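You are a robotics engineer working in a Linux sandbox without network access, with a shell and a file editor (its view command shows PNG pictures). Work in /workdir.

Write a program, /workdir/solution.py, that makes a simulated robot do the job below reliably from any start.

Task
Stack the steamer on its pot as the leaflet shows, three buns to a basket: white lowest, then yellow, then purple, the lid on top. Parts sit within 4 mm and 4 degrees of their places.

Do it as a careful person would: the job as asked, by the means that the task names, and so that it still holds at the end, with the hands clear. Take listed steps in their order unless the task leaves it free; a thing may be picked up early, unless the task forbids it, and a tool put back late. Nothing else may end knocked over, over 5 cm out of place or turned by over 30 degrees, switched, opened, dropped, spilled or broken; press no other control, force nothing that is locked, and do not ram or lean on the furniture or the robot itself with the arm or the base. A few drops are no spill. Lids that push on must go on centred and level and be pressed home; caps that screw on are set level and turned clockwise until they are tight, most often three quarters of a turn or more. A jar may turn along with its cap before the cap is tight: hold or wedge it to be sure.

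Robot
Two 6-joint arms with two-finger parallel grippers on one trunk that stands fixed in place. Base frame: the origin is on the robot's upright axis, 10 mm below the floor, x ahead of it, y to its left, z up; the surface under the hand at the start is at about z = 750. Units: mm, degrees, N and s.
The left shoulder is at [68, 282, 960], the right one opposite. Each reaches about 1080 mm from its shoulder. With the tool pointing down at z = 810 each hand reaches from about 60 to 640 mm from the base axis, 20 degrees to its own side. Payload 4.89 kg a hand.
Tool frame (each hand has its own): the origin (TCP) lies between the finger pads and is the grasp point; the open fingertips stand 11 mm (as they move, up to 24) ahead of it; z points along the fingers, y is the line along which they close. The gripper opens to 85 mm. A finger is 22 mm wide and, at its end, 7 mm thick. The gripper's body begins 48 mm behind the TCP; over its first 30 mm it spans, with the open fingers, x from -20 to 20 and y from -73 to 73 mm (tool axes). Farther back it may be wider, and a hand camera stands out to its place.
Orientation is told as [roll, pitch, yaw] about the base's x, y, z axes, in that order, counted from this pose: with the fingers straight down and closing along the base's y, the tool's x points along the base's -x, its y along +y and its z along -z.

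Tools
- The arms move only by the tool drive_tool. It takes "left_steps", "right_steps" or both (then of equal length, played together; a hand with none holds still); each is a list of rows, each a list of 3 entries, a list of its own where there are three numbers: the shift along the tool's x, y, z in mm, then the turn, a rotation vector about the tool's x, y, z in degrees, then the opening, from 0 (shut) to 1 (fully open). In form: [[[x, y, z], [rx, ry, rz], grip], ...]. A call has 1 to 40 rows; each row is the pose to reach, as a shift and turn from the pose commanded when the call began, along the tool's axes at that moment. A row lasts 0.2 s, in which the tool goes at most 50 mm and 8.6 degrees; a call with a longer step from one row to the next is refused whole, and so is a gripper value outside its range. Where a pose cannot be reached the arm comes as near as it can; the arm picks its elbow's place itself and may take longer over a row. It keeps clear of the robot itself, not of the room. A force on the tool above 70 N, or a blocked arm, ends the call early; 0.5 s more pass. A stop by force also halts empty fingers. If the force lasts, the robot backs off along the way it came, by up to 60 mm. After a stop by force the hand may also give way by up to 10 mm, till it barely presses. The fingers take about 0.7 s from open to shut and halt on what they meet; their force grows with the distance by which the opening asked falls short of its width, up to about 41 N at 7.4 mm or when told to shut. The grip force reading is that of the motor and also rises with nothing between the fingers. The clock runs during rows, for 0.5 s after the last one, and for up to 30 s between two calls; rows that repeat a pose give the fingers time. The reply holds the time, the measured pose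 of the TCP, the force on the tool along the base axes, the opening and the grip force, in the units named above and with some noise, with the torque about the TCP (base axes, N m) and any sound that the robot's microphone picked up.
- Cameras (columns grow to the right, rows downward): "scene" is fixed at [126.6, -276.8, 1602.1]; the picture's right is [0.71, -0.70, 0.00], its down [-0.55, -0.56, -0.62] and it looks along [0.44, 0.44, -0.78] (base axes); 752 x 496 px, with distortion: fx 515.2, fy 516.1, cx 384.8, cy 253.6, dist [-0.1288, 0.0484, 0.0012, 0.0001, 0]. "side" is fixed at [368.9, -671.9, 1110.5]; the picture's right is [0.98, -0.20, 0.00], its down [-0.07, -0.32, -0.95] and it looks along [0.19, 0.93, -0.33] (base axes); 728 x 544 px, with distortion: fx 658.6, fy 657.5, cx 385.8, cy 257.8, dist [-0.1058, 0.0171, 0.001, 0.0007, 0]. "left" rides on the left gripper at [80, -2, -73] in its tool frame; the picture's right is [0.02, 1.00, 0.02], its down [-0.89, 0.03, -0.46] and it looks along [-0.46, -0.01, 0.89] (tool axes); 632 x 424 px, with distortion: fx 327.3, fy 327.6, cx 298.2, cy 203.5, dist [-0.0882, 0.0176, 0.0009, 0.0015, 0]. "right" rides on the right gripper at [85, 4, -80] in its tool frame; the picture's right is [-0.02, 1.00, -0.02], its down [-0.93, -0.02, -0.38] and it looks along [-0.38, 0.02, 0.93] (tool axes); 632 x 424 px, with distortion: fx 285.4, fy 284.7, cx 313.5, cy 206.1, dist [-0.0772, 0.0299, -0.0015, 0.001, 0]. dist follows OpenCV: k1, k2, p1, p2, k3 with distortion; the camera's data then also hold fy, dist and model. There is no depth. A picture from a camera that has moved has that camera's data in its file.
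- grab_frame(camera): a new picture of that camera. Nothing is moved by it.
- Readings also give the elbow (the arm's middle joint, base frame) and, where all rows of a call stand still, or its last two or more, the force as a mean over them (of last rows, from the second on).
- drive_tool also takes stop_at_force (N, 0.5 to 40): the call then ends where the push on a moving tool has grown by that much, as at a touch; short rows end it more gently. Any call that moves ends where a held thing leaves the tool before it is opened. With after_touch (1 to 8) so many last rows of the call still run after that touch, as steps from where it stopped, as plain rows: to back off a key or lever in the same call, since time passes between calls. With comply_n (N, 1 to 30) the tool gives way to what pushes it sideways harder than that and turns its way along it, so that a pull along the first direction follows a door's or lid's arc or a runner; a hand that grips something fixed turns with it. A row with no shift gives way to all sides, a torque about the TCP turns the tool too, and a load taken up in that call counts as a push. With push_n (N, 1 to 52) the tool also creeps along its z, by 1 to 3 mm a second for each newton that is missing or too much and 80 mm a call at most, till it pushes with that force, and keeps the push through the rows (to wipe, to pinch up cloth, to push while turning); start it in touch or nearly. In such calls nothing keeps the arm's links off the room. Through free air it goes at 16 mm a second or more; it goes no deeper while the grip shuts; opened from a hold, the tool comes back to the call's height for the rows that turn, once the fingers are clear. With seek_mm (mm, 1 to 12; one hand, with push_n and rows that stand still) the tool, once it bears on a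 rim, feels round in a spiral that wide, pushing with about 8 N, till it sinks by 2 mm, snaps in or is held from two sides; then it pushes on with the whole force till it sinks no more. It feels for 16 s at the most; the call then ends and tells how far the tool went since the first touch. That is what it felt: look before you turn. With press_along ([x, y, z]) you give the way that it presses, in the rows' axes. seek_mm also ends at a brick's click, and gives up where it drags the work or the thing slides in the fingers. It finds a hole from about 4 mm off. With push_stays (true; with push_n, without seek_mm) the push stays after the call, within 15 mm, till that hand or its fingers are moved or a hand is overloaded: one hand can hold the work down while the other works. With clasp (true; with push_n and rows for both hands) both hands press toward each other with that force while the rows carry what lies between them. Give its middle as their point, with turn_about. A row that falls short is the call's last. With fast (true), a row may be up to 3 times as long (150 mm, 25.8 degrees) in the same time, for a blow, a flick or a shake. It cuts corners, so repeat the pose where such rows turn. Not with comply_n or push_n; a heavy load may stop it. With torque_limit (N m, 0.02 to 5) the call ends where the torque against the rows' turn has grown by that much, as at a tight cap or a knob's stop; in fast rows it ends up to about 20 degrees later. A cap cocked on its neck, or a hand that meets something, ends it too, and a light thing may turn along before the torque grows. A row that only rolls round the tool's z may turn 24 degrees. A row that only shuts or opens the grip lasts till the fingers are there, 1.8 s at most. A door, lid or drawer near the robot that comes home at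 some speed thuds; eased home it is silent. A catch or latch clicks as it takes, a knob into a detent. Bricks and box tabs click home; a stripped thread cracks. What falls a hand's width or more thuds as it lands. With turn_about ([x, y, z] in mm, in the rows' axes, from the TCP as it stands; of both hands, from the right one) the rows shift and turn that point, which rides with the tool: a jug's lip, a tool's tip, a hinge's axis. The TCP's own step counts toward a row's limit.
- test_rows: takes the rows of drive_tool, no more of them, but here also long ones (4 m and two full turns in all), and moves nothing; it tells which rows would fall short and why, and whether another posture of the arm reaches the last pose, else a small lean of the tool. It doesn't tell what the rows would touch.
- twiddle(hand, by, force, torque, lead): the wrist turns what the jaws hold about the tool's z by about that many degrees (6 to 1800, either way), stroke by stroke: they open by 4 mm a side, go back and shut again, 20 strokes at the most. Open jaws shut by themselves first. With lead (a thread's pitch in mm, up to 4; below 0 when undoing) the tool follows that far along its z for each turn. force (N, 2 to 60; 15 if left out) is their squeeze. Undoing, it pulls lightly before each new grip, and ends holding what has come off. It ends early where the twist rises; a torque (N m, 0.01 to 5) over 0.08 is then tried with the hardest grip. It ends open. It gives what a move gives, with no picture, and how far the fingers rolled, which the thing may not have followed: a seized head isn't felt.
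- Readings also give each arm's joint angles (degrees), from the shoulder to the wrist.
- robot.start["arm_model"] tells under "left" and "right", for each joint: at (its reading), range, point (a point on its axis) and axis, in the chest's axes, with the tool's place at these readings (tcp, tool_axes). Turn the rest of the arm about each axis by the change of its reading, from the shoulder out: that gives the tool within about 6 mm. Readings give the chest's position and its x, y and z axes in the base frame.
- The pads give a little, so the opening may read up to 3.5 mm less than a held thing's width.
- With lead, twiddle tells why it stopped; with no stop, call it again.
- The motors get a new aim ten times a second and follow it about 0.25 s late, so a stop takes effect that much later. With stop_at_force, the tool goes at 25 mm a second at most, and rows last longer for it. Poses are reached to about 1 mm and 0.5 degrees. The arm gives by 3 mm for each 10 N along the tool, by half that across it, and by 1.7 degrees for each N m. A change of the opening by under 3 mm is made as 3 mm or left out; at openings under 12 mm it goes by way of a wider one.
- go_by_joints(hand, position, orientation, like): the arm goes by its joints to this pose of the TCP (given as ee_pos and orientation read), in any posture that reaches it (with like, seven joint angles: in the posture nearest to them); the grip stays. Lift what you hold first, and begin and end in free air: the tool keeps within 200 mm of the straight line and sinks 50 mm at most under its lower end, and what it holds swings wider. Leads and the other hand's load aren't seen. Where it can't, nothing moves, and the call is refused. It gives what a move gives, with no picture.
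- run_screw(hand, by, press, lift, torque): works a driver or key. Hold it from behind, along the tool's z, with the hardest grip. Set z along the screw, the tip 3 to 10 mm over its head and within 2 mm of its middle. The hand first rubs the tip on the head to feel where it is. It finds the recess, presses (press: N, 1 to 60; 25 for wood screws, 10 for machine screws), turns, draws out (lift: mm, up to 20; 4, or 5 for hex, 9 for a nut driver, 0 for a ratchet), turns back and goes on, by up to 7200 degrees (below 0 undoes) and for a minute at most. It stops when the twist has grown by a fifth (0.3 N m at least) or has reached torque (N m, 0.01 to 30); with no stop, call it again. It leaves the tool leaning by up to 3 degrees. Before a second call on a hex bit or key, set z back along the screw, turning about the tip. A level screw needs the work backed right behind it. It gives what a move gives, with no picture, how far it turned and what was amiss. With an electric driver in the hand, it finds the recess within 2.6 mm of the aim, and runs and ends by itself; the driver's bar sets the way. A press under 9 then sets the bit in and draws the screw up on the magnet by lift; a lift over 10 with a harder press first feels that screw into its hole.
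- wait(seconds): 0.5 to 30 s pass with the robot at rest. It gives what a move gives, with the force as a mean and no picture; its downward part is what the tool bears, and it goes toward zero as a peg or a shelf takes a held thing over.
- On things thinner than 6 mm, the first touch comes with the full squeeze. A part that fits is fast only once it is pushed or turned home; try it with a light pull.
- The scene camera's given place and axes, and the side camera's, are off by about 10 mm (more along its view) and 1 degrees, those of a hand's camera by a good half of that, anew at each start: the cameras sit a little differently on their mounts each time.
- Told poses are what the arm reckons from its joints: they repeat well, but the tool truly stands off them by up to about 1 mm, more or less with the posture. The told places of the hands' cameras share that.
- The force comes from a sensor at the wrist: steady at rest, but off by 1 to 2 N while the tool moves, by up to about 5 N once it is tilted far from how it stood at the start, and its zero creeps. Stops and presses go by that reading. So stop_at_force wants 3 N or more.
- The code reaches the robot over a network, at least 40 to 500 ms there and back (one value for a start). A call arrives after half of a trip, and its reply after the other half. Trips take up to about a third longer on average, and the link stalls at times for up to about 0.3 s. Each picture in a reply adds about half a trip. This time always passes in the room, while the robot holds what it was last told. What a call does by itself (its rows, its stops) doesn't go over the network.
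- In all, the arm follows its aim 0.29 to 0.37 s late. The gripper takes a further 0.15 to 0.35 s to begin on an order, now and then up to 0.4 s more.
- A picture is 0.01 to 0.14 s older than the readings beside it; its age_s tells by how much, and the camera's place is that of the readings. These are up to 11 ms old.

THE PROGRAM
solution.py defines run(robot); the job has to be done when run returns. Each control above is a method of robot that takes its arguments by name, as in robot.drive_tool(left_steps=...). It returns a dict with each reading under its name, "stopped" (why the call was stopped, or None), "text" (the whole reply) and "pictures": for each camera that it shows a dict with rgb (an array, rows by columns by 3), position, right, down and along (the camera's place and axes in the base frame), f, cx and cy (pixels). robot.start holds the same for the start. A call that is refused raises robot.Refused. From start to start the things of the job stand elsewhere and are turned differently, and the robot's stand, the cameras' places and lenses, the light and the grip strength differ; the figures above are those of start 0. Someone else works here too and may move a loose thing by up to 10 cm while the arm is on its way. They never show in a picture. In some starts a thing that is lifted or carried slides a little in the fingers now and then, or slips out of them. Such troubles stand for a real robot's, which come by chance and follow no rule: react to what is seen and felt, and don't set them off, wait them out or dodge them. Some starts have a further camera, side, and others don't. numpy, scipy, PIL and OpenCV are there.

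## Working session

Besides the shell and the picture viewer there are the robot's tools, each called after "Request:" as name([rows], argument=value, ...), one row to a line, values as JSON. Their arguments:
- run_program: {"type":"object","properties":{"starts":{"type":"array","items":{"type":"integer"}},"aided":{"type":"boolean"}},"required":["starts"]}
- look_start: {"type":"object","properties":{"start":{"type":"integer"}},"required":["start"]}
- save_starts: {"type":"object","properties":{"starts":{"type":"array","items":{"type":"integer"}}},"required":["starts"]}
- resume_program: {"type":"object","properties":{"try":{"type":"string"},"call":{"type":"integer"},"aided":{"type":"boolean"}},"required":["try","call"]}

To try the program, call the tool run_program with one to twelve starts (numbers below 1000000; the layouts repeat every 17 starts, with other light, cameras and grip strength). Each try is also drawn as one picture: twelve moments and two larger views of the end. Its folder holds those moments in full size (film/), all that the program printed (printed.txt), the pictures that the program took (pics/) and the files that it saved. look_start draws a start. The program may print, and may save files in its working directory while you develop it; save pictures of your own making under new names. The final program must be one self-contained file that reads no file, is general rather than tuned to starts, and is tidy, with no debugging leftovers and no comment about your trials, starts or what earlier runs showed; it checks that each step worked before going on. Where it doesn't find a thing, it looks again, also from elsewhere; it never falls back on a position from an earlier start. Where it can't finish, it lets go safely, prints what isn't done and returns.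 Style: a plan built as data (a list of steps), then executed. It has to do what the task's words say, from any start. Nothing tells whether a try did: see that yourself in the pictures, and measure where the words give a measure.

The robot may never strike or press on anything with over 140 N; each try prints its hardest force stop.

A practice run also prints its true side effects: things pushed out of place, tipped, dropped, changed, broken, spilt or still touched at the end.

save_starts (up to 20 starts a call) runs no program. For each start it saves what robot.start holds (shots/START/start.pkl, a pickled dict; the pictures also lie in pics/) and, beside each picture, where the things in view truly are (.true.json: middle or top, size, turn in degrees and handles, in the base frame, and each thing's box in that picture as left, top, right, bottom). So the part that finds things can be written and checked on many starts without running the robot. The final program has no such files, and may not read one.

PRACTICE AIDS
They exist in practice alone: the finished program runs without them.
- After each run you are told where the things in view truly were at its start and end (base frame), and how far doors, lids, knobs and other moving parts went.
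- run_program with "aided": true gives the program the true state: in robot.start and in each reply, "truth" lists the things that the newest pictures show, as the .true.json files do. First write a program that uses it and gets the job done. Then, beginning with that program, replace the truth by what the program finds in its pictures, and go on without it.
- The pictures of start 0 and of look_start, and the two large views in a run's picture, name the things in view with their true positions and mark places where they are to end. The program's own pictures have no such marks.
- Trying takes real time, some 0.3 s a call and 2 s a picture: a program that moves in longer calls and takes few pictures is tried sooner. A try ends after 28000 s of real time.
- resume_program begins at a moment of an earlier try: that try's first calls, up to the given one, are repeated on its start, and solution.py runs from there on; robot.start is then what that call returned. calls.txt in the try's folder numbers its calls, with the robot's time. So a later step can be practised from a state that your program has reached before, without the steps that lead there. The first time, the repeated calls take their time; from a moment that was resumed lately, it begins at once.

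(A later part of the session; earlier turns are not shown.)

```bash
cd /workdir && cat src/e_shapes.py src/f_fit.py
```

```text
# ---------------------------------------------------------------- shapes
# All parts share one scale, which is measured; the figures are for a basket of radius 80.

RADIUS = 80.0
WALL_RADIUS = 74.0       # middle of the basket's wall, where it is pinched
MOUTH_RADIUS = 68.6
BASKET_FLOOR = 14.0
HANDLE_HEIGHT = 55.0
SLOT_RADIUS = 36.0       # of the circle on which the buns sit
SEAT_PLAY = 2.0          # how far a tier can stand off the one below
KNOB_RADIUS, KNOB_HEIGHT = 14.0, 48.0
BUN_RADIUS, BUN_WAIST = 21.3, 12.0
BUN_PROFILE = [(18.3, 0), (20.6, 4), (21.3, 10), (20.6, 16), (18.3, 22), (14.5, 26.7), (9.0, 30.1), (3.0, 31.8)]
HEIGHT = {'pot': 78.0, 'basket': 60.0, 'lid': 56.0, **dict.fromkeys(BUNS, 32.0)}
SEAT = {'pot': 70.0, 'basket': 52.0}

# Each part as upright rings: inner radius, outer radius, top, and the ring's place along y.
RINGS = {'pot': [(-99, 82.4, 78, 0), (-99, 29, 60, 86), (-99, 29, 60, -86)],
         'basket': [(MOUTH_RADIUS, RADIUS, 60, 0)],
         'lid': [(-99, RADIUS, 22, 0), (-99, 55, 28, 0), (-99, KNOB_RADIUS, 55, 0)],
         **dict.fromkeys(BUNS, [(-99, BUN_RADIUS, 20, 0), (-99, 15, 31, 0)])}

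# Weights on the logarithms of red, green and blue that make a surface stand out.
BRIGHT = np.array([0.4, 0.4, 0.2])
GREY = np.array([-0.7, -0.7, 1.4])
BUN_TONE = {'white': np.array([-0.1, -0.3, 1.1]), 'yellow': np.array([0.8, 0.4, -0.9]),
            'purple': np.array([0.1, -1.0, 0.9])}

# Ranges of red to green and of green to blue, as logarithms.
BAMBOO = ((0.05, 0.5), (0.1, 0.7))
TINT = {'pot': ((-0.25, 0.25), (-0.25, 0.3)), 'basket': BAMBOO, 'lid': BAMBOO,
        'white': ((-0.15, 0.22), (-0.14, 0.28)), 'yellow': ((-0.05, 0.48), (0.6, 3.0)),
        'purple': ((0.12, 0.8), (-1.0, -0.22))}


@dataclass(frozen=True, eq=False)
class Edge:
    """A circular edge. It shows while the line of sight's outward slope is within `slopes`."""
    radius: float
    height: float
    tone: np.ndarray = None  # what is stronger inside it than outside; None for any contrast
    slopes: tuple = (-9.0, 9.0)


EDGES = {'pot': [Edge(82.4, 69.3, GREY, (-1.0, 9.0)), Edge(82.4, 69.3, None, (-1.0, 9.0)), Edge(70.4, 77.0)],
         'basket': [Edge(MOUTH_RADIUS, 59.7, -BRIGHT, (-0.1, 9.0)), Edge(80.0, 51.5, None, (-0.7, 9.0)),
                    Edge(73.2, 57.8, BRIGHT, (0.2, 9.0)), Edge(71.6, 59.6, None, (-9.0, -1.1)),
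                    Edge(74.2, 52.0, -BRIGHT, (0.5, 9.0)), Edge(69.0, 45.7, -BRIGHT, (-9.0, -0.1)),
                    Edge(79.9, 0.3, None, (0.2, 9.0))],
         'lid': [Edge(80.0, 21.0, None, (-2.0, 9.0)), Edge(KNOB_RADIUS, 54.0, -BRIGHT, (-9.0, 0.1)),
                 Edge(80.0, 0.0, None, (0.2, 9.0))],
         **{colour: [Edge(BUN_RADIUS, BUN_WAIST, tone)] for colour, tone in BUN_TONE.items()}}


RIM_POINTS = circle(96)
DISC = np.concatenate([circle(6) * 0.3, circle(12) * 0.65, circle(18)])
BUN_SURFACE = np.concatenate([circle(48) * r + UP * z for r, z in BUN_PROFILE])


@dataclass(eq=False)
class Thing:
    """A part, with its pose at the middle of its underside."""
    kind: str
    pose: Pose
    scale: float
    support: float = 0.0    # share of its visible outline that the last fit found
    doubtful: bool = False  # it may lie on another face, or be something else

    @property
    def is_bun(self):
        return self.kind in BUNS

    @property
    def radius(self):
        return self.scale * (BUN_RADIUS if self.is_bun else RADIUS)

    @property
    def middle(self):
        return self.place(UP * (BUN_WAIST if self.is_bun else HEIGHT[self.kind] * 0.7))

    @property
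    def top(self):
        return self.place(UP * HEIGHT[self.kind])

    @property
    def tilt(self):
        return angle_between(self.pose.axis, UP)

    @property
    def is_upset(self):
        return self.is_bun and self.tilt > 35

    def place(self, points):
        return self.pose.place(points * self.scale)

    def at(self, pose):
        return replace(self, pose=pose)

    def turned(self, rotation):
        """The same thing, turned about its middle."""
        return self.at(Pose(self.middle + rotation @ (self.pose.pos - self.middle), rotation @ self.pose.axes))

    def upright(self):
        return self.turned(swing(self.pose.axis, UP))

    def distances(self, points):
        """How far points are from the thing; below zero inside it."""
        inner, outer, top, offset = np.transpose(RINGS[self.kind])[..., None] * self.scale
        x, y, z = self.pose.local(points).T
        r = np.hypot(x, y - offset)
        beyond = np.array([np.maximum(inner - r, r - outer), np.maximum(-z, z - top)])
        return (np.hypot(*np.maximum(beyond, 0)) + np.minimum(beyond.max(0), 0)).min(0)

    def shell(self):
        """Points that span the thing."""
        if self.is_bun:
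            return self.place(BUN_SURFACE[::6])
        rings = [(RADIUS, 0), (RADIUS / 2, 0), (RADIUS, RINGS[self.kind][0][2])]
        return self.place(np.concatenate([RIM_POINTS[::4] * r + UP * z for r, z in rings]))

    def adjusted(self, change):
        """Shifted along x, y and z, tipped about its own x and y, and grown by so many percent."""
        tipped = self.turned(spin(self.pose.axes[:, :2] @ change[3:5]))
        return replace(tipped, pose=tipped.pose.shifted(change[:3]), scale=self.scale * (1 + change[5] / 100))


# ---------------------------------------------------------------- finding things in pictures

def outline(thing, view):
    """Yields the thing's visible edges: points in its own frame, outward normals in the picture, tone."""
    if thing.is_bun:
        normals = circle(40)[:, :2]
        outermost = (view.project(thing.place(BUN_SURFACE)) @ normals.T).argmax(0)
        yield BUN_SURFACE[outermost], normals, BUN_TONE[thing.kind]
        return
    eye = thing.pose.local(view.pos) / thing.scale
    for edge in EDGES[thing.kind]:
        radial = RIM_POINTS[::3] if edge.radius < 30 else RIM_POINTS
        points = radial * edge.radius + UP * edge.height
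        slope = ((eye - points) * radial).sum(1) / max(eye[2] - edge.height, 1e-3)
        seen = (edge.slopes[0] < slope) & (slope < edge.slopes[1])
        along = view.project(thing.place(points + np.cross(UP, radial))) - view.project(thing.place(points))
        yield points[seen], unit(along[seen, ::-1] * [-1, 1]), edge.tone


def contrast(gradient, tone):
    """Strength of an edge from the colour gradient across it, outward."""
    if tone is not None:
        return -gradient @ tone
    mean = gradient.mean(-1, keepdims=True)
    return np.sqrt(mean[..., 0] ** 2 + 2 * ((gradient - mean) ** 2).sum(-1))


def edge_table(thing, views, width):
    """For each outline point: the edge strength at whole-pixel steps along its normal, and how
    far along it the point moves for each of the six changes that Thing.adjusted takes."""
    steps = np.arange(-width - 1, width + 2)[None, :, None]
    variants = [thing.adjusted(0.5 * change) for change in np.eye(6)]
    strengths, levers = [np.zeros((0, 2 * width + 1))], [np.zeros((0, 6))]
    for view in views:
        for points, normals, tone in outline(thing, view):
            if not len(points):
                continue
            pixels = view.project(thing.place(points))
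            seen = view.shows(pixels)
            line = pixels[:, None] + steps * normals[:, None]
            sideways = normals[:, None, ::-1] * [-1, 1]
            colours = sum(sample(view.rgb, line + k * sideways) for k in (-1.5, 0, 1.5))
            gradient = (colours[:, 2:] - colours[:, :-2]) / cv2.blur(colours, (13, 1))[:, 1:-1]
            strength = contrast(gradient, tone) * view.shows(line[:, 1:-1])
            moves = [((view.project(v.place(points)) - pixels) * normals).sum(1) * 2 for v in variants]
            strengths.append(np.maximum(strength[seen], 0))
            levers.append(np.array(moves).T[seen])
    return np.concatenate(strengths).astype(np.float32), np.concatenate(levers)


def best_change(strengths, levers, spread):
    """The change within about the spread that lays most outline points on edges."""
    width, rows = strengths.shape[1] // 2, np.arange(len(levers))
    gain = strengths / (strengths + 0.15)
    draws = np.random.default_rng(0).standard_normal((1500, 6)) * (spread > 0)
    mean, shape = np.zeros(6), np.eye(6)
    for count in (1500, 600, 400, 400):
        tries = mean + draws[:count] @ shape.T
        shifts = np.clip(np.rint((tries * spread) @ levers.T), -width, width).astype(int)
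        score = gain[rows, shifts + width].mean(1) - 0.003 * (tries ** 2).sum(1)
        elite = tries[np.argsort(-score)[:20]]
        mean, shape = elite[:5].mean(0), np.linalg.cholesky(np.cov(elite.T) + 1e-4 * np.eye(6))
    return elite[0] * spread


def fit(thing, views, shift=6.0, rise=4.0, tip=None, growth=0.0):
    """Refine a thing's pose from its edges. The figures tell how uncertain it is beforehand."""
    if tip is None:
        tip = 3.0 * (thing.kind in ('basket', 'lid'))
    spread = np.array([shift, shift, rise, tip, tip, growth])
    strengths, levers = edge_table(thing, views, 60)
    if len(levers) < 12:
        return replace(thing, support=0.0)
    total = best_change(strengths, levers, spread)
    stiffness = 1 / np.maximum(spread, 1e-4) ** 2
    for noise in (1.5, 0.8, 0.6):
        strengths, levers = edge_table(thing.adjusted(total), views, 5)
        if len(levers) < 12:
            return replace(thing, support=0.0)
        coarse = np.maximum(1.0, norm(levers[:, :3]) / 1.5)
        crest = (strengths[:, 1:-1] >= strengths[:, :-2]) & (strengths[:, 1:-1] >= strengths[:, 2:])
        merit = crest * strengths[:, 1:-1] / (1 + (np.arange(-4, 5) / (2 * noise * coarse[:, None])) ** 2)
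        rows, at = np.arange(len(levers)), merit.argmax(1) + 1
        height = strengths[rows, at] * (merit.max(1) > 0)
        offsets = at - 5 + peak_offset(strengths[rows, at - 1], strengths[rows, at], strengths[rows, at + 1])
        change = np.zeros(6)
        for _ in range(5):
            misfit = (offsets - levers @ change) / coarse
            weight = height ** 2 / (height ** 2 + 0.08 ** 2) / (1 + (misfit / noise) ** 2) / coarse ** 2
            change = np.linalg.solve((levers.T * weight) @ levers + np.diag(stiffness),
                                     (levers.T * weight) @ offsets - stiffness * total)
        total = total + change
    found = (height > 0.06) & (abs(misfit) < 1.2)
    return replace(thing.adjusted(total), support=found.sum() / (len(found) + 2.0))


def candidates(kind, views, centre, half, scale, count):
    """The places round a centre where the main edges of such a thing, standing there, show best."""
    pitch, total, weight = 3.0, 0.0, 0.0
    for edge in EDGES[kind][:2]:
        grid = level_grid(centre + UP * edge.height * scale, half, pitch)
        offsets = level_grid(np.zeros(3), edge.radius * scale + 12, pitch)
        ring = np.exp(-0.5 * ((norm(offsets) - edge.radius * scale) / 3.0) ** 2)
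        ring, outward = ring / ring.sum(), unit(offsets)
        cos, sin = outward[..., 0], outward[..., 1]
        flow, valid = np.zeros((2,) + grid.shape[:2]), 0.0
        for view in views:
            pixels = view.project(grid)
            seen = view.shows(pixels) * unit(view.pos - grid)[..., 2] ** 3
            dy, dx = np.gradient(blur(sample(view.log, pixels), 0.8), axis=(0, 1))
            if edge.tone is None:
                strength = (dx * dx + dy * dy).sum(-1) + 0.01
                flow += np.array([(dx * dx - dy * dy).sum(-1), 2 * (dx * dy).sum(-1)]) * seen / strength
            else:
                dx, dy = -dx @ edge.tone, -dy @ edge.tone
                flow += np.array([dx, dy]) * seen / (np.hypot(dx, dy) + 0.05)
            valid = valid + seen
        kernels = (cos * cos - sin * sin, 2 * cos * sin) if edge.tone is None else (cos, sin)
        for layer, kernel in zip(flow, kernels):
            total = total + cv2.filter2D(layer, -1, ring * kernel, borderType=cv2.BORDER_CONSTANT)
        weight = weight + cv2.filter2D(valid, -1, ring, borderType=cv2.BORDER_CONSTANT) + 0.1
    score = total / weight
    rows, columns = np.nonzero((score == maximum_filter(score, 11)) & (score > 0.12))
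    best = np.argsort(-score[rows, columns])[:count]
    return [Thing(kind, Pose(np.r_[grid[r, c, :2], centre[2]]), scale) for r, c in zip(rows[best], columns[best])]


def half_turn_peak(scores):
    """Place and height of the peak among scores for each degree of half a turn."""
    at = scores.argmax()
    return at + 2 * peak_offset(scores[at - 2], scores[at], scores[at - 178]), scores[at]


def slats(basket, views):
    """The direction of a basket's slats in its own frame, and the share of its floor's pattern they explain."""
    floor = level_grid(UP * BASKET_FLOOR, 66, 1.0)
    total, weight = 0.0, 0.0
    for view in views:
        eye = basket.pose.local(view.pos) / basket.scale
        mouth = floor + (eye - floor) * (HEIGHT['basket'] - BASKET_FLOOR) / (eye[2] - BASKET_FLOOR)
        pixels = view.project(basket.place(floor))
        seen = view.shows(pixels) & (norm(floor[..., :2]) < 62) & (norm(mouth[..., :2]) < 63)
        grey = sample(view.log, pixels) @ BRIGHT
        total = total + np.clip(grey - blur(grey, 3.0), -0.15, 0.15) * seen / norm(eye) ** 3
        weight = weight + seen / norm(eye) ** 3
    seen = weight > 0
    pattern, explained = total[seen] / weight[seen], np.zeros(180)
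    for angle in range(180):
        stripe = (floor[seen] @ toward(angle + 90) + 70).astype(int)
        explained[angle] = np.sum(np.bincount(stripe, pattern) ** 2 / (np.bincount(stripe) + 10))
    angle, best = half_turn_peak(explained)
    return angle, best / (pattern @ pattern + 0.2)


def handles(pot, views):
    """The direction of a pot's handles in its own frame, and how much darker they are than their ground."""
    ahead, across = circle(360)[:, None], np.roll(circle(360), -90, 0)[:, None]
    legs = [(r, side * 22.0, 0.0, side) for r in (90, 94, 98) for side in (1, -1)]
    r, t, dr, dt = np.array(legs + [(104.0, t, 1.0, 0.0) for t in (-12, 0, 12)]).T[..., None]
    total, weight = 0.0, 4.0
    for view in views:
        pixels = view.project(pot.place(np.array([ahead * (r + k * dr) + across * (t + k * dt) + UP * HANDLE_HEIGHT
                                                  for k in (-7, 0, 7)])))
        shade, seen = sample(view.log, pixels) @ BRIGHT, view.shows(pixels).all(0)
        total = total + (np.clip((shade[0] + shade[2]) / 2 - shade[1], -0.8, 0.8) * seen).sum(1)
        weight = weight + seen.sum(1)
    darkness = (total[:180] + total[180:]) / (weight[:180] + weight[180:])
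    return half_turn_peak(darkness)
```

```bash
cd /workdir && cat src/f_know.py src/g_arm.py src/h_space.py
```

```text
def has_tint(thing, views):
    """Whether a thing has the colour of its kind; of a basket, the rim counts."""
    colours = []
    for view in views:
        if thing.kind == 'basket':
            points = thing.place(RIM_POINTS * 71 + UP * HEIGHT['basket'])
        else:
            points = thing.middle + 0.7 * thing.radius * DISC @ swing(UP, view.pos - thing.middle).T
        pixels = view.project(points)
        colours.extend(sample(view.log, pixels)[view.shows(pixels)])
    if len(colours) <= 5:
        return False
    return all(low < ratio < high for ratio, (low, high) in zip(np.median(-np.diff(colours), 0), TINT[thing.kind]))


def confirmed(thing, views, expected=False):
    """A fitted thing, if it has the outline, colour and marks of its kind; else None.

    A thing that was expected there needs no marks. Where they show, a basket's x axis is laid
    along its slats, and a pot's y axis through its handles.
    """
    if thing.support < (0.45 if expected and thing.is_bun else 0.66) or not has_tint(thing, views):
        return None
    if thing.is_bun:
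        return thing
    angle, strength = handles(thing, views) if thing.kind == 'pot' else slats(thing, views)
    if strength < 0.22:
        return thing if expected or thing.kind == 'lid' else None
    if thing.kind == 'lid':
        return None
    return thing.turned(spin(wrap(angle - 90 * (thing.kind == 'pot'), 180) * thing.pose.axis))


def distinct(things):
    """Of things that claim the same room, the one that fits best."""
    kept = []
    for thing in sorted(things, key=lambda t: (t.doubtful, -t.support)):
        if all(thing.is_bun != other.is_bun or norm(thing.middle - other.middle) > 30 for other in kept):
            kept.append(thing)
    return kept


def recognise(kind, views, centre, half, scale, growth=0.0, lenient=False):
    """The things of a kind that stand about as high as the centre, within a square round it.

    If lenient, what only resembles such a thing is included as doubtful.
    """
    found = []
    for guess in candidates(kind, views, centre, half, scale, 3 if kind in ('pot', 'lid') else 8):
        thing = fit(guess, views, growth=growth)
        sure = confirmed(thing, views)
        if sure:
            found.append(sure)
        elif lenient and thing.support > 0.3 and any(has_tint(thing, [view]) for view in views):
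            found.append(replace(thing, doubtful=True))
    return distinct(found)


def fit_any_way_up(thing, views):
    """Fit a thing that may have fallen: a bun on any face, another part leaning on something."""
    if thing.is_bun:
        shift, tilts = 3.0, {0: 1, 25: 4, 65: 6, 105: 10, 155: 6}
    else:
        shift, tilts = 12.0, {0: 1, 18: 6, 36: 10}
    fits = [fit(thing.upright().turned(spin(tilt * axis)), views, shift, shift, 12)
            for tilt, count in tilts.items() for axis in circle(count)]
    fits = [fit(rough, views, shift / 2, shift / 2, 5) for rough in sorted(fits, key=lambda t: t.support)[-6:]]
    fits.append(fit(fits[-1].upright(), views, shift, shift))
    return max(fits, key=lambda t: t.support + np.interp(t.tilt, [0, 5, 30, 45, 85, 95], [8, 3, 3, -3, -3, 0]) / 100)


def stereo_points(first, second):
    """Points of whatever has texture in both views."""
    focal, baseline = 250.0, norm(second.pos - first.pos)
    right = unit(second.pos - first.pos)
    down = unit(np.cross(first.axes[:, 2] + second.axes[:, 2], right))
    rays = level_grid(UP * focal, 480, 1.0)[270:-270, :-180] @ np.array([right, down, np.cross(right, down)])
    images, usable = [], []
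    for view in (first, second):
        pixels = view.project(view.pos + rays)
        grey = sample(view.log, pixels) @ BRIGHT
        detail = (grey - blur(grey, 4)) * view.shows(pixels)
        images.append(np.clip(128 + 600 * detail, 0, 255).astype(np.uint8))
        usable.append(cv2.erode(view.shows(pixels).astype(np.uint8), np.ones((9, 9))) > 0)
    matcher = cv2.StereoBM_create(160, 13)
    matcher.setUniquenessRatio(20)
    matcher.setSpeckleWindowSize(150)
    matcher.setSpeckleRange(16)
    disparity = matcher.compute(*images) / 16.0
    rows, columns = np.nonzero(usable[0] & (disparity > 25))
    good = usable[1][rows, columns - disparity[rows, columns].astype(int)]
    rows, columns = rows[good], columns[good]
    return first.pos + rays[rows, columns] * baseline / disparity[rows, columns, None]


def solid_cells(clouds, size=15.0):
    """Middles of the cubic cells that at least two of the point clouds fill."""
    filled = []
    for cloud in clouds:
        cells, counts = np.unique(np.round(cloud[::3] / size).astype(int), axis=0, return_counts=True)
        filled.append(cells[counts >= 3])
    cells, counts = np.unique(np.concatenate(filled), axis=0, return_counts=True)
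    return cells[counts >= 2] * size



# ---------------------------------------------------------------- arms

class Setback(Exception):
    """An attempt at a step has gone wrong; the step may be tried afresh."""


@dataclass
class Posture:
    slack: float        # reach to spare, mm
    twist: float        # last joint
    bearing: float      # direction of the arm's plane
    joints: np.ndarray  # elbow and the three wrist joints
    exposure: float     # how far the arm stands out beside or behind the shoulder, where no camera looks
    possible: bool


class Arm:
    """One arm with its gripper and hand camera."""

    def __init__(self, robot, side):
        self.robot, self.side, self.reply = robot, side, robot.start
        model = robot.start['arm_model'][side]
        point, axis = np.array(model['point']), np.array(model['axis'])
        self.base = point[0] + robot.start['chest position']
        self.upper = norm(np.cross(point[3] - point[1], axis[1]))
        self.fore = norm(np.cross(point[4] - point[3], axis[1]))
        self.sidestep = (point[5] - point[0]) @ axis[1]
        self.wrist = abs((point[6] - point[5]) @ axis[5])
        self.tool = abs((model['tcp'] - point[5]) @ axis[6])
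        self.outward = np.sign(self.base[1])
        self.asked_opening = min(self.opening, FULL_OPENING)
        self.camera_error = None
        self.held = None  # the thing in the fingers, posed in the tool's frame
        self.failures = []  # poses at which a grasp went wrong
        view = View(robot.start['pictures'].get(side) or self.picture())
        self.mount = self.pose.inverse() @ Pose(view.pos, view.axes)

    @property
    def pose(self):
        return Pose(np.array(self.reply[self.side + '_ee_pos'], float),
                    tool_axes(*self.reply[self.side + '_orientation']))

    @property
    def opening(self):
        return self.reply[self.side + '_opening']

    def load(self, pose=None):
        """The held thing in the base frame, now or with the tool at this pose."""
        return self.held.at((pose or self.pose) @ self.held.pose)

    def hold(self, thing):
        self.held = thing.at(self.pose.inverse() @ thing.pose)

    def picture(self):
        return self.robot.grab_frame(camera=self.side)['pictures'][self.side]

    def look(self, other=None):
        """A new view of the hand camera, with the fingers, and the other arm if given, masked."""
        view = View(self.picture())
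        if self.camera_error is not None:
            view = view.corrected(self.camera_error)
        for box in finger_boxes(self.opening):
            view.hide(self.pose.place(box_corners(box)), 20 if self.camera_error is None else 5)
        if other:
            for middle, radius in zip(*other.spheres(other.pose, other.opening)):
                view.hide_ball(middle, max(radius, 6.0))
            if other.held:
                view.hide(other.load().shell())
        return view

    def aiming(self, target, distance, axes):
        """The tool pose with these axes whose camera looks straight at the target."""
        return Pose(target - axes @ (self.mount.pos + distance * self.mount.axis), axes)

    def posture(self, pose):
        """Inverse kinematics, elbow up."""
        third = pose.pos - self.tool * pose.axis
        span = max(apart(third, self.base), abs(self.sidestep) + 1)
        bearing = heading(third - self.base) - math.degrees(math.asin(self.sidestep / span))
        ahead, across = toward(bearing), toward(bearing + 90)
        link = unit(ahead * -pose.axis[2] + UP * (pose.axis @ ahead))
        second = third - self.wrist * link
        first = second - self.sidestep * across
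        out, up = (first - self.base) @ ahead, first[2] - self.base[2]
        reach = math.hypot(out, up)
        bend = (reach ** 2 + self.upper ** 2 - self.fore ** 2) / (2 * reach * self.upper)
        rise = math.atan2(up, out) + math.acos(min(1.0, bend))
        elbow = self.base + self.upper * (math.cos(rise) * ahead + math.sin(rise) * UP)
        twist = math.degrees(math.atan2(-link @ pose.axes[:, 1], -link @ pose.axes[:, 0]))
        slack = self.upper + self.fore - reach
        forward, aside, _ = (np.linspace(elbow, first, 5) - self.base).T * [[1], [self.outward], [1]]
        beside_shoulder = np.minimum(160 - forward, aside + 35).max()
        return Posture(slack, twist, bearing, np.array([elbow, first, second, third]),
                       exposure=np.maximum([beside_shoulder, aside[0], aside[-1]], 0) @ [4.0, 0.3, 0.3],
                       possible=slack > 3 and out > 150 and abs(twist) < 168)

    def within_reach(self, pose):
        """The pose, drawn in towards the shoulder if the arm is too short for it."""
        for _ in range(8):
            posture = self.posture(pose)
            if posture.slack > 3:
                break
            pose = pose.shifted(toward(posture.bearing) * (posture.slack - 4))
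        return pose

    def spheres(self, pose, opening=FULL_OPENING, held=None):
        """Middles and radii of spheres that stand for the hand, the arm and a held thing."""
        hand, load = hand_spheres(opening), held.shell() if held else np.zeros((0, 3))
        elbow, first, second, third = self.posture(pose).joints
        inward = second - first
        parts = [(pose.place(hand[:, :3]), hand[:, 3]), (pose.place(load), 0.0),
                 ([pose.place(self.mount.pos - 12 * self.mount.axis)], 30.0),
                 (np.linspace(self.base, elbow, 6) + inward, 60.0), ([elbow + inward], 88.0),
                 (np.linspace(elbow, first, 6), 55.0), ([first, second, third], 70.0)]
        return np.vstack([m for m, _ in parts]), np.concatenate([np.broadcast_to(r, len(m)) for m, r in parts])

    def line(self, start, end, pace=1.0):
        """One pose per row from start to end, eased, turning the way the last joint allows."""
        first, last = (Rotation.from_matrix(p.axes @ FINGERS_DOWN).as_euler('xyz', degrees=True)
                       for p in (start, end))
        before, after = self.posture(start), self.posture(end)
        unwound = after.twist + after.bearing - before.twist - before.bearing
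        turn, shift = last - first, end.pos - start.pos
        turn[2] = unwound + wrap(turn[2] - unwound)
        degrees = math.sqrt(turn @ turn + abs(turn[0] * turn[2]))
        for count in itertools.count(int(max(norm(shift) / ROW_SHIFT, degrees / ROW_TURN) / pace)):
            steps = np.r_[0.0, 0.5, np.ones(count), 0.5]
            poses = [self.within_reach(Pose(start.pos + share * shift, tool_axes(*(first + share * turn))))
                     for share in np.cumsum(steps) / steps.sum()]
            if norm(np.diff([pose.pos for pose in poses], axis=0)).max() <= ROW_SHIFT:
                return poses[1:]

    def drive(self, rows, **options):
        self.reply = self.robot.drive_tool(**{self.side + '_steps': rows}, **options)
        return self.reply['stopped']

    def follow(self, poses, opening=None, **options):
        """Pass through the poses, one per row. Returns why it stopped early, if it did."""
        if opening is not None:
            self.asked_opening = opening
        while poses:
            back, rows = self.pose.inverse(), []
            for pose in poses[:40]:
                step = back @ pose
                turn = spin_vector(step.axes)
                if rows and norm(turn) > 160:
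                    break
                rows.append([step.pos.tolist(), turn.tolist(), self.asked_opening / FULL_OPENING])
            poses = poses[len(rows):]
            stopped = self.drive(rows, **options)
            if stopped:
                return stopped
        return None

    def move(self, *waypoints, opening=None, pace=1.0):
        """Move through free air. Where something is in the way, back off from it."""
        start = self.pose
        poses = [pose for leg in zip((start,) + waypoints, waypoints) for pose in self.line(*leg, pace)]
        stopped = self.follow(poses + poses[-1:], opening)
        if stopped:
            reached = np.argmin([norm(pose.pos - self.pose.pos) for pose in poses])
            self.follow(self.line(self.pose, ([start] * 2 + poses)[reached], 0.4))
            raise Setback(f'the {self.side} hand was stopped: {stopped}')
        if norm(self.pose.pos - self.within_reach(waypoints[-1]).pos) > 12:
            raise Setback(f'the {self.side} hand fell short')

    def feel(self, pose, force, pace=0.11):
        """Creep to the pose; tells whether a touch ended the move."""
        return bool(self.follow(self.line(self.pose, pose, pace), stop_at_force=force))

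    def grip(self, opening):
        self.asked_opening = opening
        self.drive([[[0, 0, 0], [0, 0, 0], opening / FULL_OPENING]] * 3)


# ---------------------------------------------------------------- room to move

def crowding(gaps, wanted):
    """A cost that grows as gaps fall short of what is wanted, and steeply once they close."""
    return float(np.sum(np.maximum(wanted - gaps, 0) ** 2 + 60 * np.maximum(1.5 - gaps, 0)))


def sphere_gap(a, b):
    return (cdist(a[0], b[0]) - a[1][:, None] - b[1]).min()


class Obstacles:
    """What a hand has to keep clear of: parts, points of clutter, and the table."""

    def __init__(self, things, clutter, table):
        self.things, self.clutter, self.table = things, cKDTree(clutter), table

    def without(self, thing):
        return Obstacles([t for t in self.things if norm(t.middle - thing.middle) > 1], self.clutter.data, self.table)

    def gaps(self, middles, radii):
        """The least gap between the spheres and each obstacle."""
        gaps = [(thing.distances(middles) - radii).min() for thing in self.things]
        gaps.append((self.clutter.query(middles, distance_upper_bound=120)[0] - radii - 10).min())
        gaps.append((middles[:, 2] - radii)[radii > 0].min() - self.table - 8)
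        return np.array(gaps)

    def hidden_share(self, thing, eye):
        """How much of a thing the parts hide from an eye."""
        face = thing.middle + thing.radius * DISC @ swing(UP, eye - thing.middle).T
        rays = np.linspace(face, eye, 50).reshape(-1, 3)
        return np.any([t.distances(rays).reshape(50, -1) < 0 for t in self.things], (0, 1)).mean()

    def clear_height(self, arm, pose):
        """The lowest height, from the pose's own up, at which the arm and its load have room."""
        options = []
        for z in np.arange(pose.pos[2], max(pose.pos[2] + 1, self.table + HEADROOM), 25.0):
            gap = self.gaps(*arm.spheres(arm.within_reach(pose.at_height(z)), held=arm.held)).min()
            options.append((gap - 0.01 * z, z))
            if gap > 25:
                break
        return max(options)[1]

    def route(self, arm, goal):
        """Waypoints to the goal, over whatever lies between.

        With a load, or where the elbow would swing back, the hand goes no higher than need be.
        """
        ends = [arm.pose.pos[2], goal.pos[2]]
        start, end = (pose.at_height(max(ends)) for pose in (arm.pose, goal))
        if arm.held or max(arm.posture(start).exposure, arm.posture(end).exposure) > 80:
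            start, end = start.at_height(min(ends)), end.at_height(min(ends))
        line = [start] + arm.line(start, end)[:-1] + [end]
        heights = np.array([self.clear_height(arm, pose) for pose in line])
        heights[[0, -1]] = np.maximum(heights[[0, -1]], ends)
        heights = maximum_filter(heights, 3)
        heights = np.minimum(np.maximum.accumulate(heights), np.maximum.accumulate(heights[::-1])[::-1])
        bends = abs(np.r_[heights[0] - ends[0], np.diff(heights, 2), heights[-1] - ends[1]]) > 1
        return [arm.within_reach(line[k].at_height(heights[k])) for k in np.flatnonzero(bends)] + [goal]


# ---------------------------------------------------------------- grasps

@dataclass(frozen=True)
class Handling:
    """How a kind of part is taken: where it is pinched, and how the hand may lean."""
    radius: float
    height: float
    width: float
    depth: float   # how far the fingertips pass the pinched place
    play: float    # extra opening on the way in
    hover: float   # height from which it is approached
    leans: tuple


HANDLING = {'basket': Handling(WALL_RADIUS, 52.0, 11.5, 17.0, 24.0, 70.0, (0, 12, 24, 33, 42, 50)),
            'lid': Handling(0.0, KNOB_HEIGHT, 2 * KNOB_RADIUS, 10.0, 26.0, 55.0, (0, 15, 30, 40, 48, 55)),
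            **dict.fromkeys(BUNS, Handling(0.0, BUN_WAIST, 2 * BUN_RADIUS, 7.0, 14.0, 75.0, (0, 10, 20, 30, 42)))}
RELEASE_PLAY = 7.0
ANGLES = np.arange(0, 360, 15)
TURNS = [Pose(np.zeros(3), spin(UP * angle)) for angle in ANGLES]

# Cost of letting a bun go at a tilt: it falls upright, stays on its side, or rolls onto its top.
TILT_COST = {0: 0, 35: 15, 48: 70, 56: 350, 88: 350, 98: 130, 112: 130, 124: 350}


@dataclass
class Grasp:
    arm: Arm
    pick: Pose
    place: Pose
    cost: float


def holds(thing, leans):
    """Yields the leans and tool poses, in the thing's frame, that pinch it across its y axis."""
    handling = HANDLING[thing.kind]
    for lean in sorted({side * lean for lean in leans for side in (1, -1)}, key=abs):
        axes = tool_axes(0, lean, 0)
        back = tip_length(handling.width * thing.scale) - handling.depth * (1 - abs(lean) / 200)
        for y in {handling.radius, -handling.radius}:
            yield lean, Pose(np.array([0, y, handling.height]) * thing.scale - back * axes[:, 2], axes)


def pose_cost(arm, pose, height, opening, obstacles):
    """How awkward it is to come down to a pose from that height."""
    posture = arm.posture(pose)
    if not posture.possible:
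        return math.inf
    above = arm.posture(pose.at_height(height))
    failures = sum(norm(pose.pos - bad.pos) < 40 and norm(spin_vector(pose.axes.T @ bad.axes)) < 25
                   for bad in arm.failures)
    return (crowding(obstacles.gaps(*arm.spheres(pose, opening)), 9.0) + 60 * failures
            + 2 * max(25 - posture.slack, 0) + max(15 - above.slack, 0)
            + 0.15 * above.exposure + 12 * (posture.twist / 170) ** 2)


def best_grasp(arm, thing, goal, obstacles):
    """The arm's least awkward way to take the thing and set it on the goal."""
    handling, best = HANDLING[thing.kind], Grasp(arm, None, None, math.inf)
    width, height = handling.width * thing.scale, goal.pos[2] + handling.height + handling.hover
    rest, crossed = obstacles.without(thing), (ANGLES[:, None] - ANGLES) % 180 != 0
    for lean, hold in holds(thing, handling.leans):
        if 0.7 * abs(lean) > best.cost:
            break
        picks, places = ([frame @ turn @ hold for turn in TURNS] for frame in (thing.pose, goal))
        costs = np.add.outer([pose_cost(arm, pose, height, width + handling.play, obstacles) for pose in picks],
                             [pose_cost(arm, pose, height, width + RELEASE_PLAY, rest)
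                              if arm.posture(pose.at_height(height)).slack > 12 else math.inf for pose in places])
        costs += 0.7 * abs(lean)
        if thing.kind == 'basket':
            costs[crossed] = math.inf
        i, j = np.unravel_index(costs.argmin(), costs.shape)
        if costs[i, j] < best.cost:
            best = Grasp(arm, picks[i], places[j], costs[i, j])
    return best


def righting_grasp(arm, bun, spots, obstacles):
    """The arm's best way to take an upset bun and lay it on one of the spots, turned towards upright."""
    handling, rest = HANDLING[bun.kind], obstacles.without(bun)
    opening, picks, places = handling.width * bun.scale + handling.play, [], []

    def rated(foot, hold, among):
        poses = [Pose(foot) @ turn @ hold for turn in TURNS]
        return [(pose_cost(arm, pose, pose.pos[2] + handling.hover, opening, among), pose) for pose in poses]

    free = [spot for spot in spots if all(apart(spot, t.middle) > t.radius + 35 for t in rest.things)]
    free.sort(key=lambda spot: apart(spot, np.median(spots, 0)))
    for lean, hold in holds(bun, (0, 15, 30, 45, 60)):
        picks += [(cost + 0.3 * abs(lean), pose)
                  for cost, pose in rated(bun.middle - UP * (BUN_WAIST + 2), hold, obstacles)]
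        places += sorted(((cost + 0.3 * abs(lean) + 20 * rank, pose) for rank, spot in enumerate(free[:3])
                          for cost, pose in rated(spot + 6 * UP, hold, rest)), key=lambda option: option[0])[:1]
    best = Grasp(arm, None, None, math.inf)
    for (taking, pick), (laying, place) in itertools.product(picks, places):
        axis = bun.pose.axis @ pick.axes
        tilt = angle_between(place.axes @ axis, UP)
        slant = np.interp(abs(axis[1]), [0, 0.3, 0.7, 1], [0, 30, 250, 60])
        cost = taking + laying + slant + np.interp(tilt, list(TILT_COST), list(TILT_COST.values()))
        if cost < best.cost:
            best = Grasp(arm, pick, place, cost)
    return best
```

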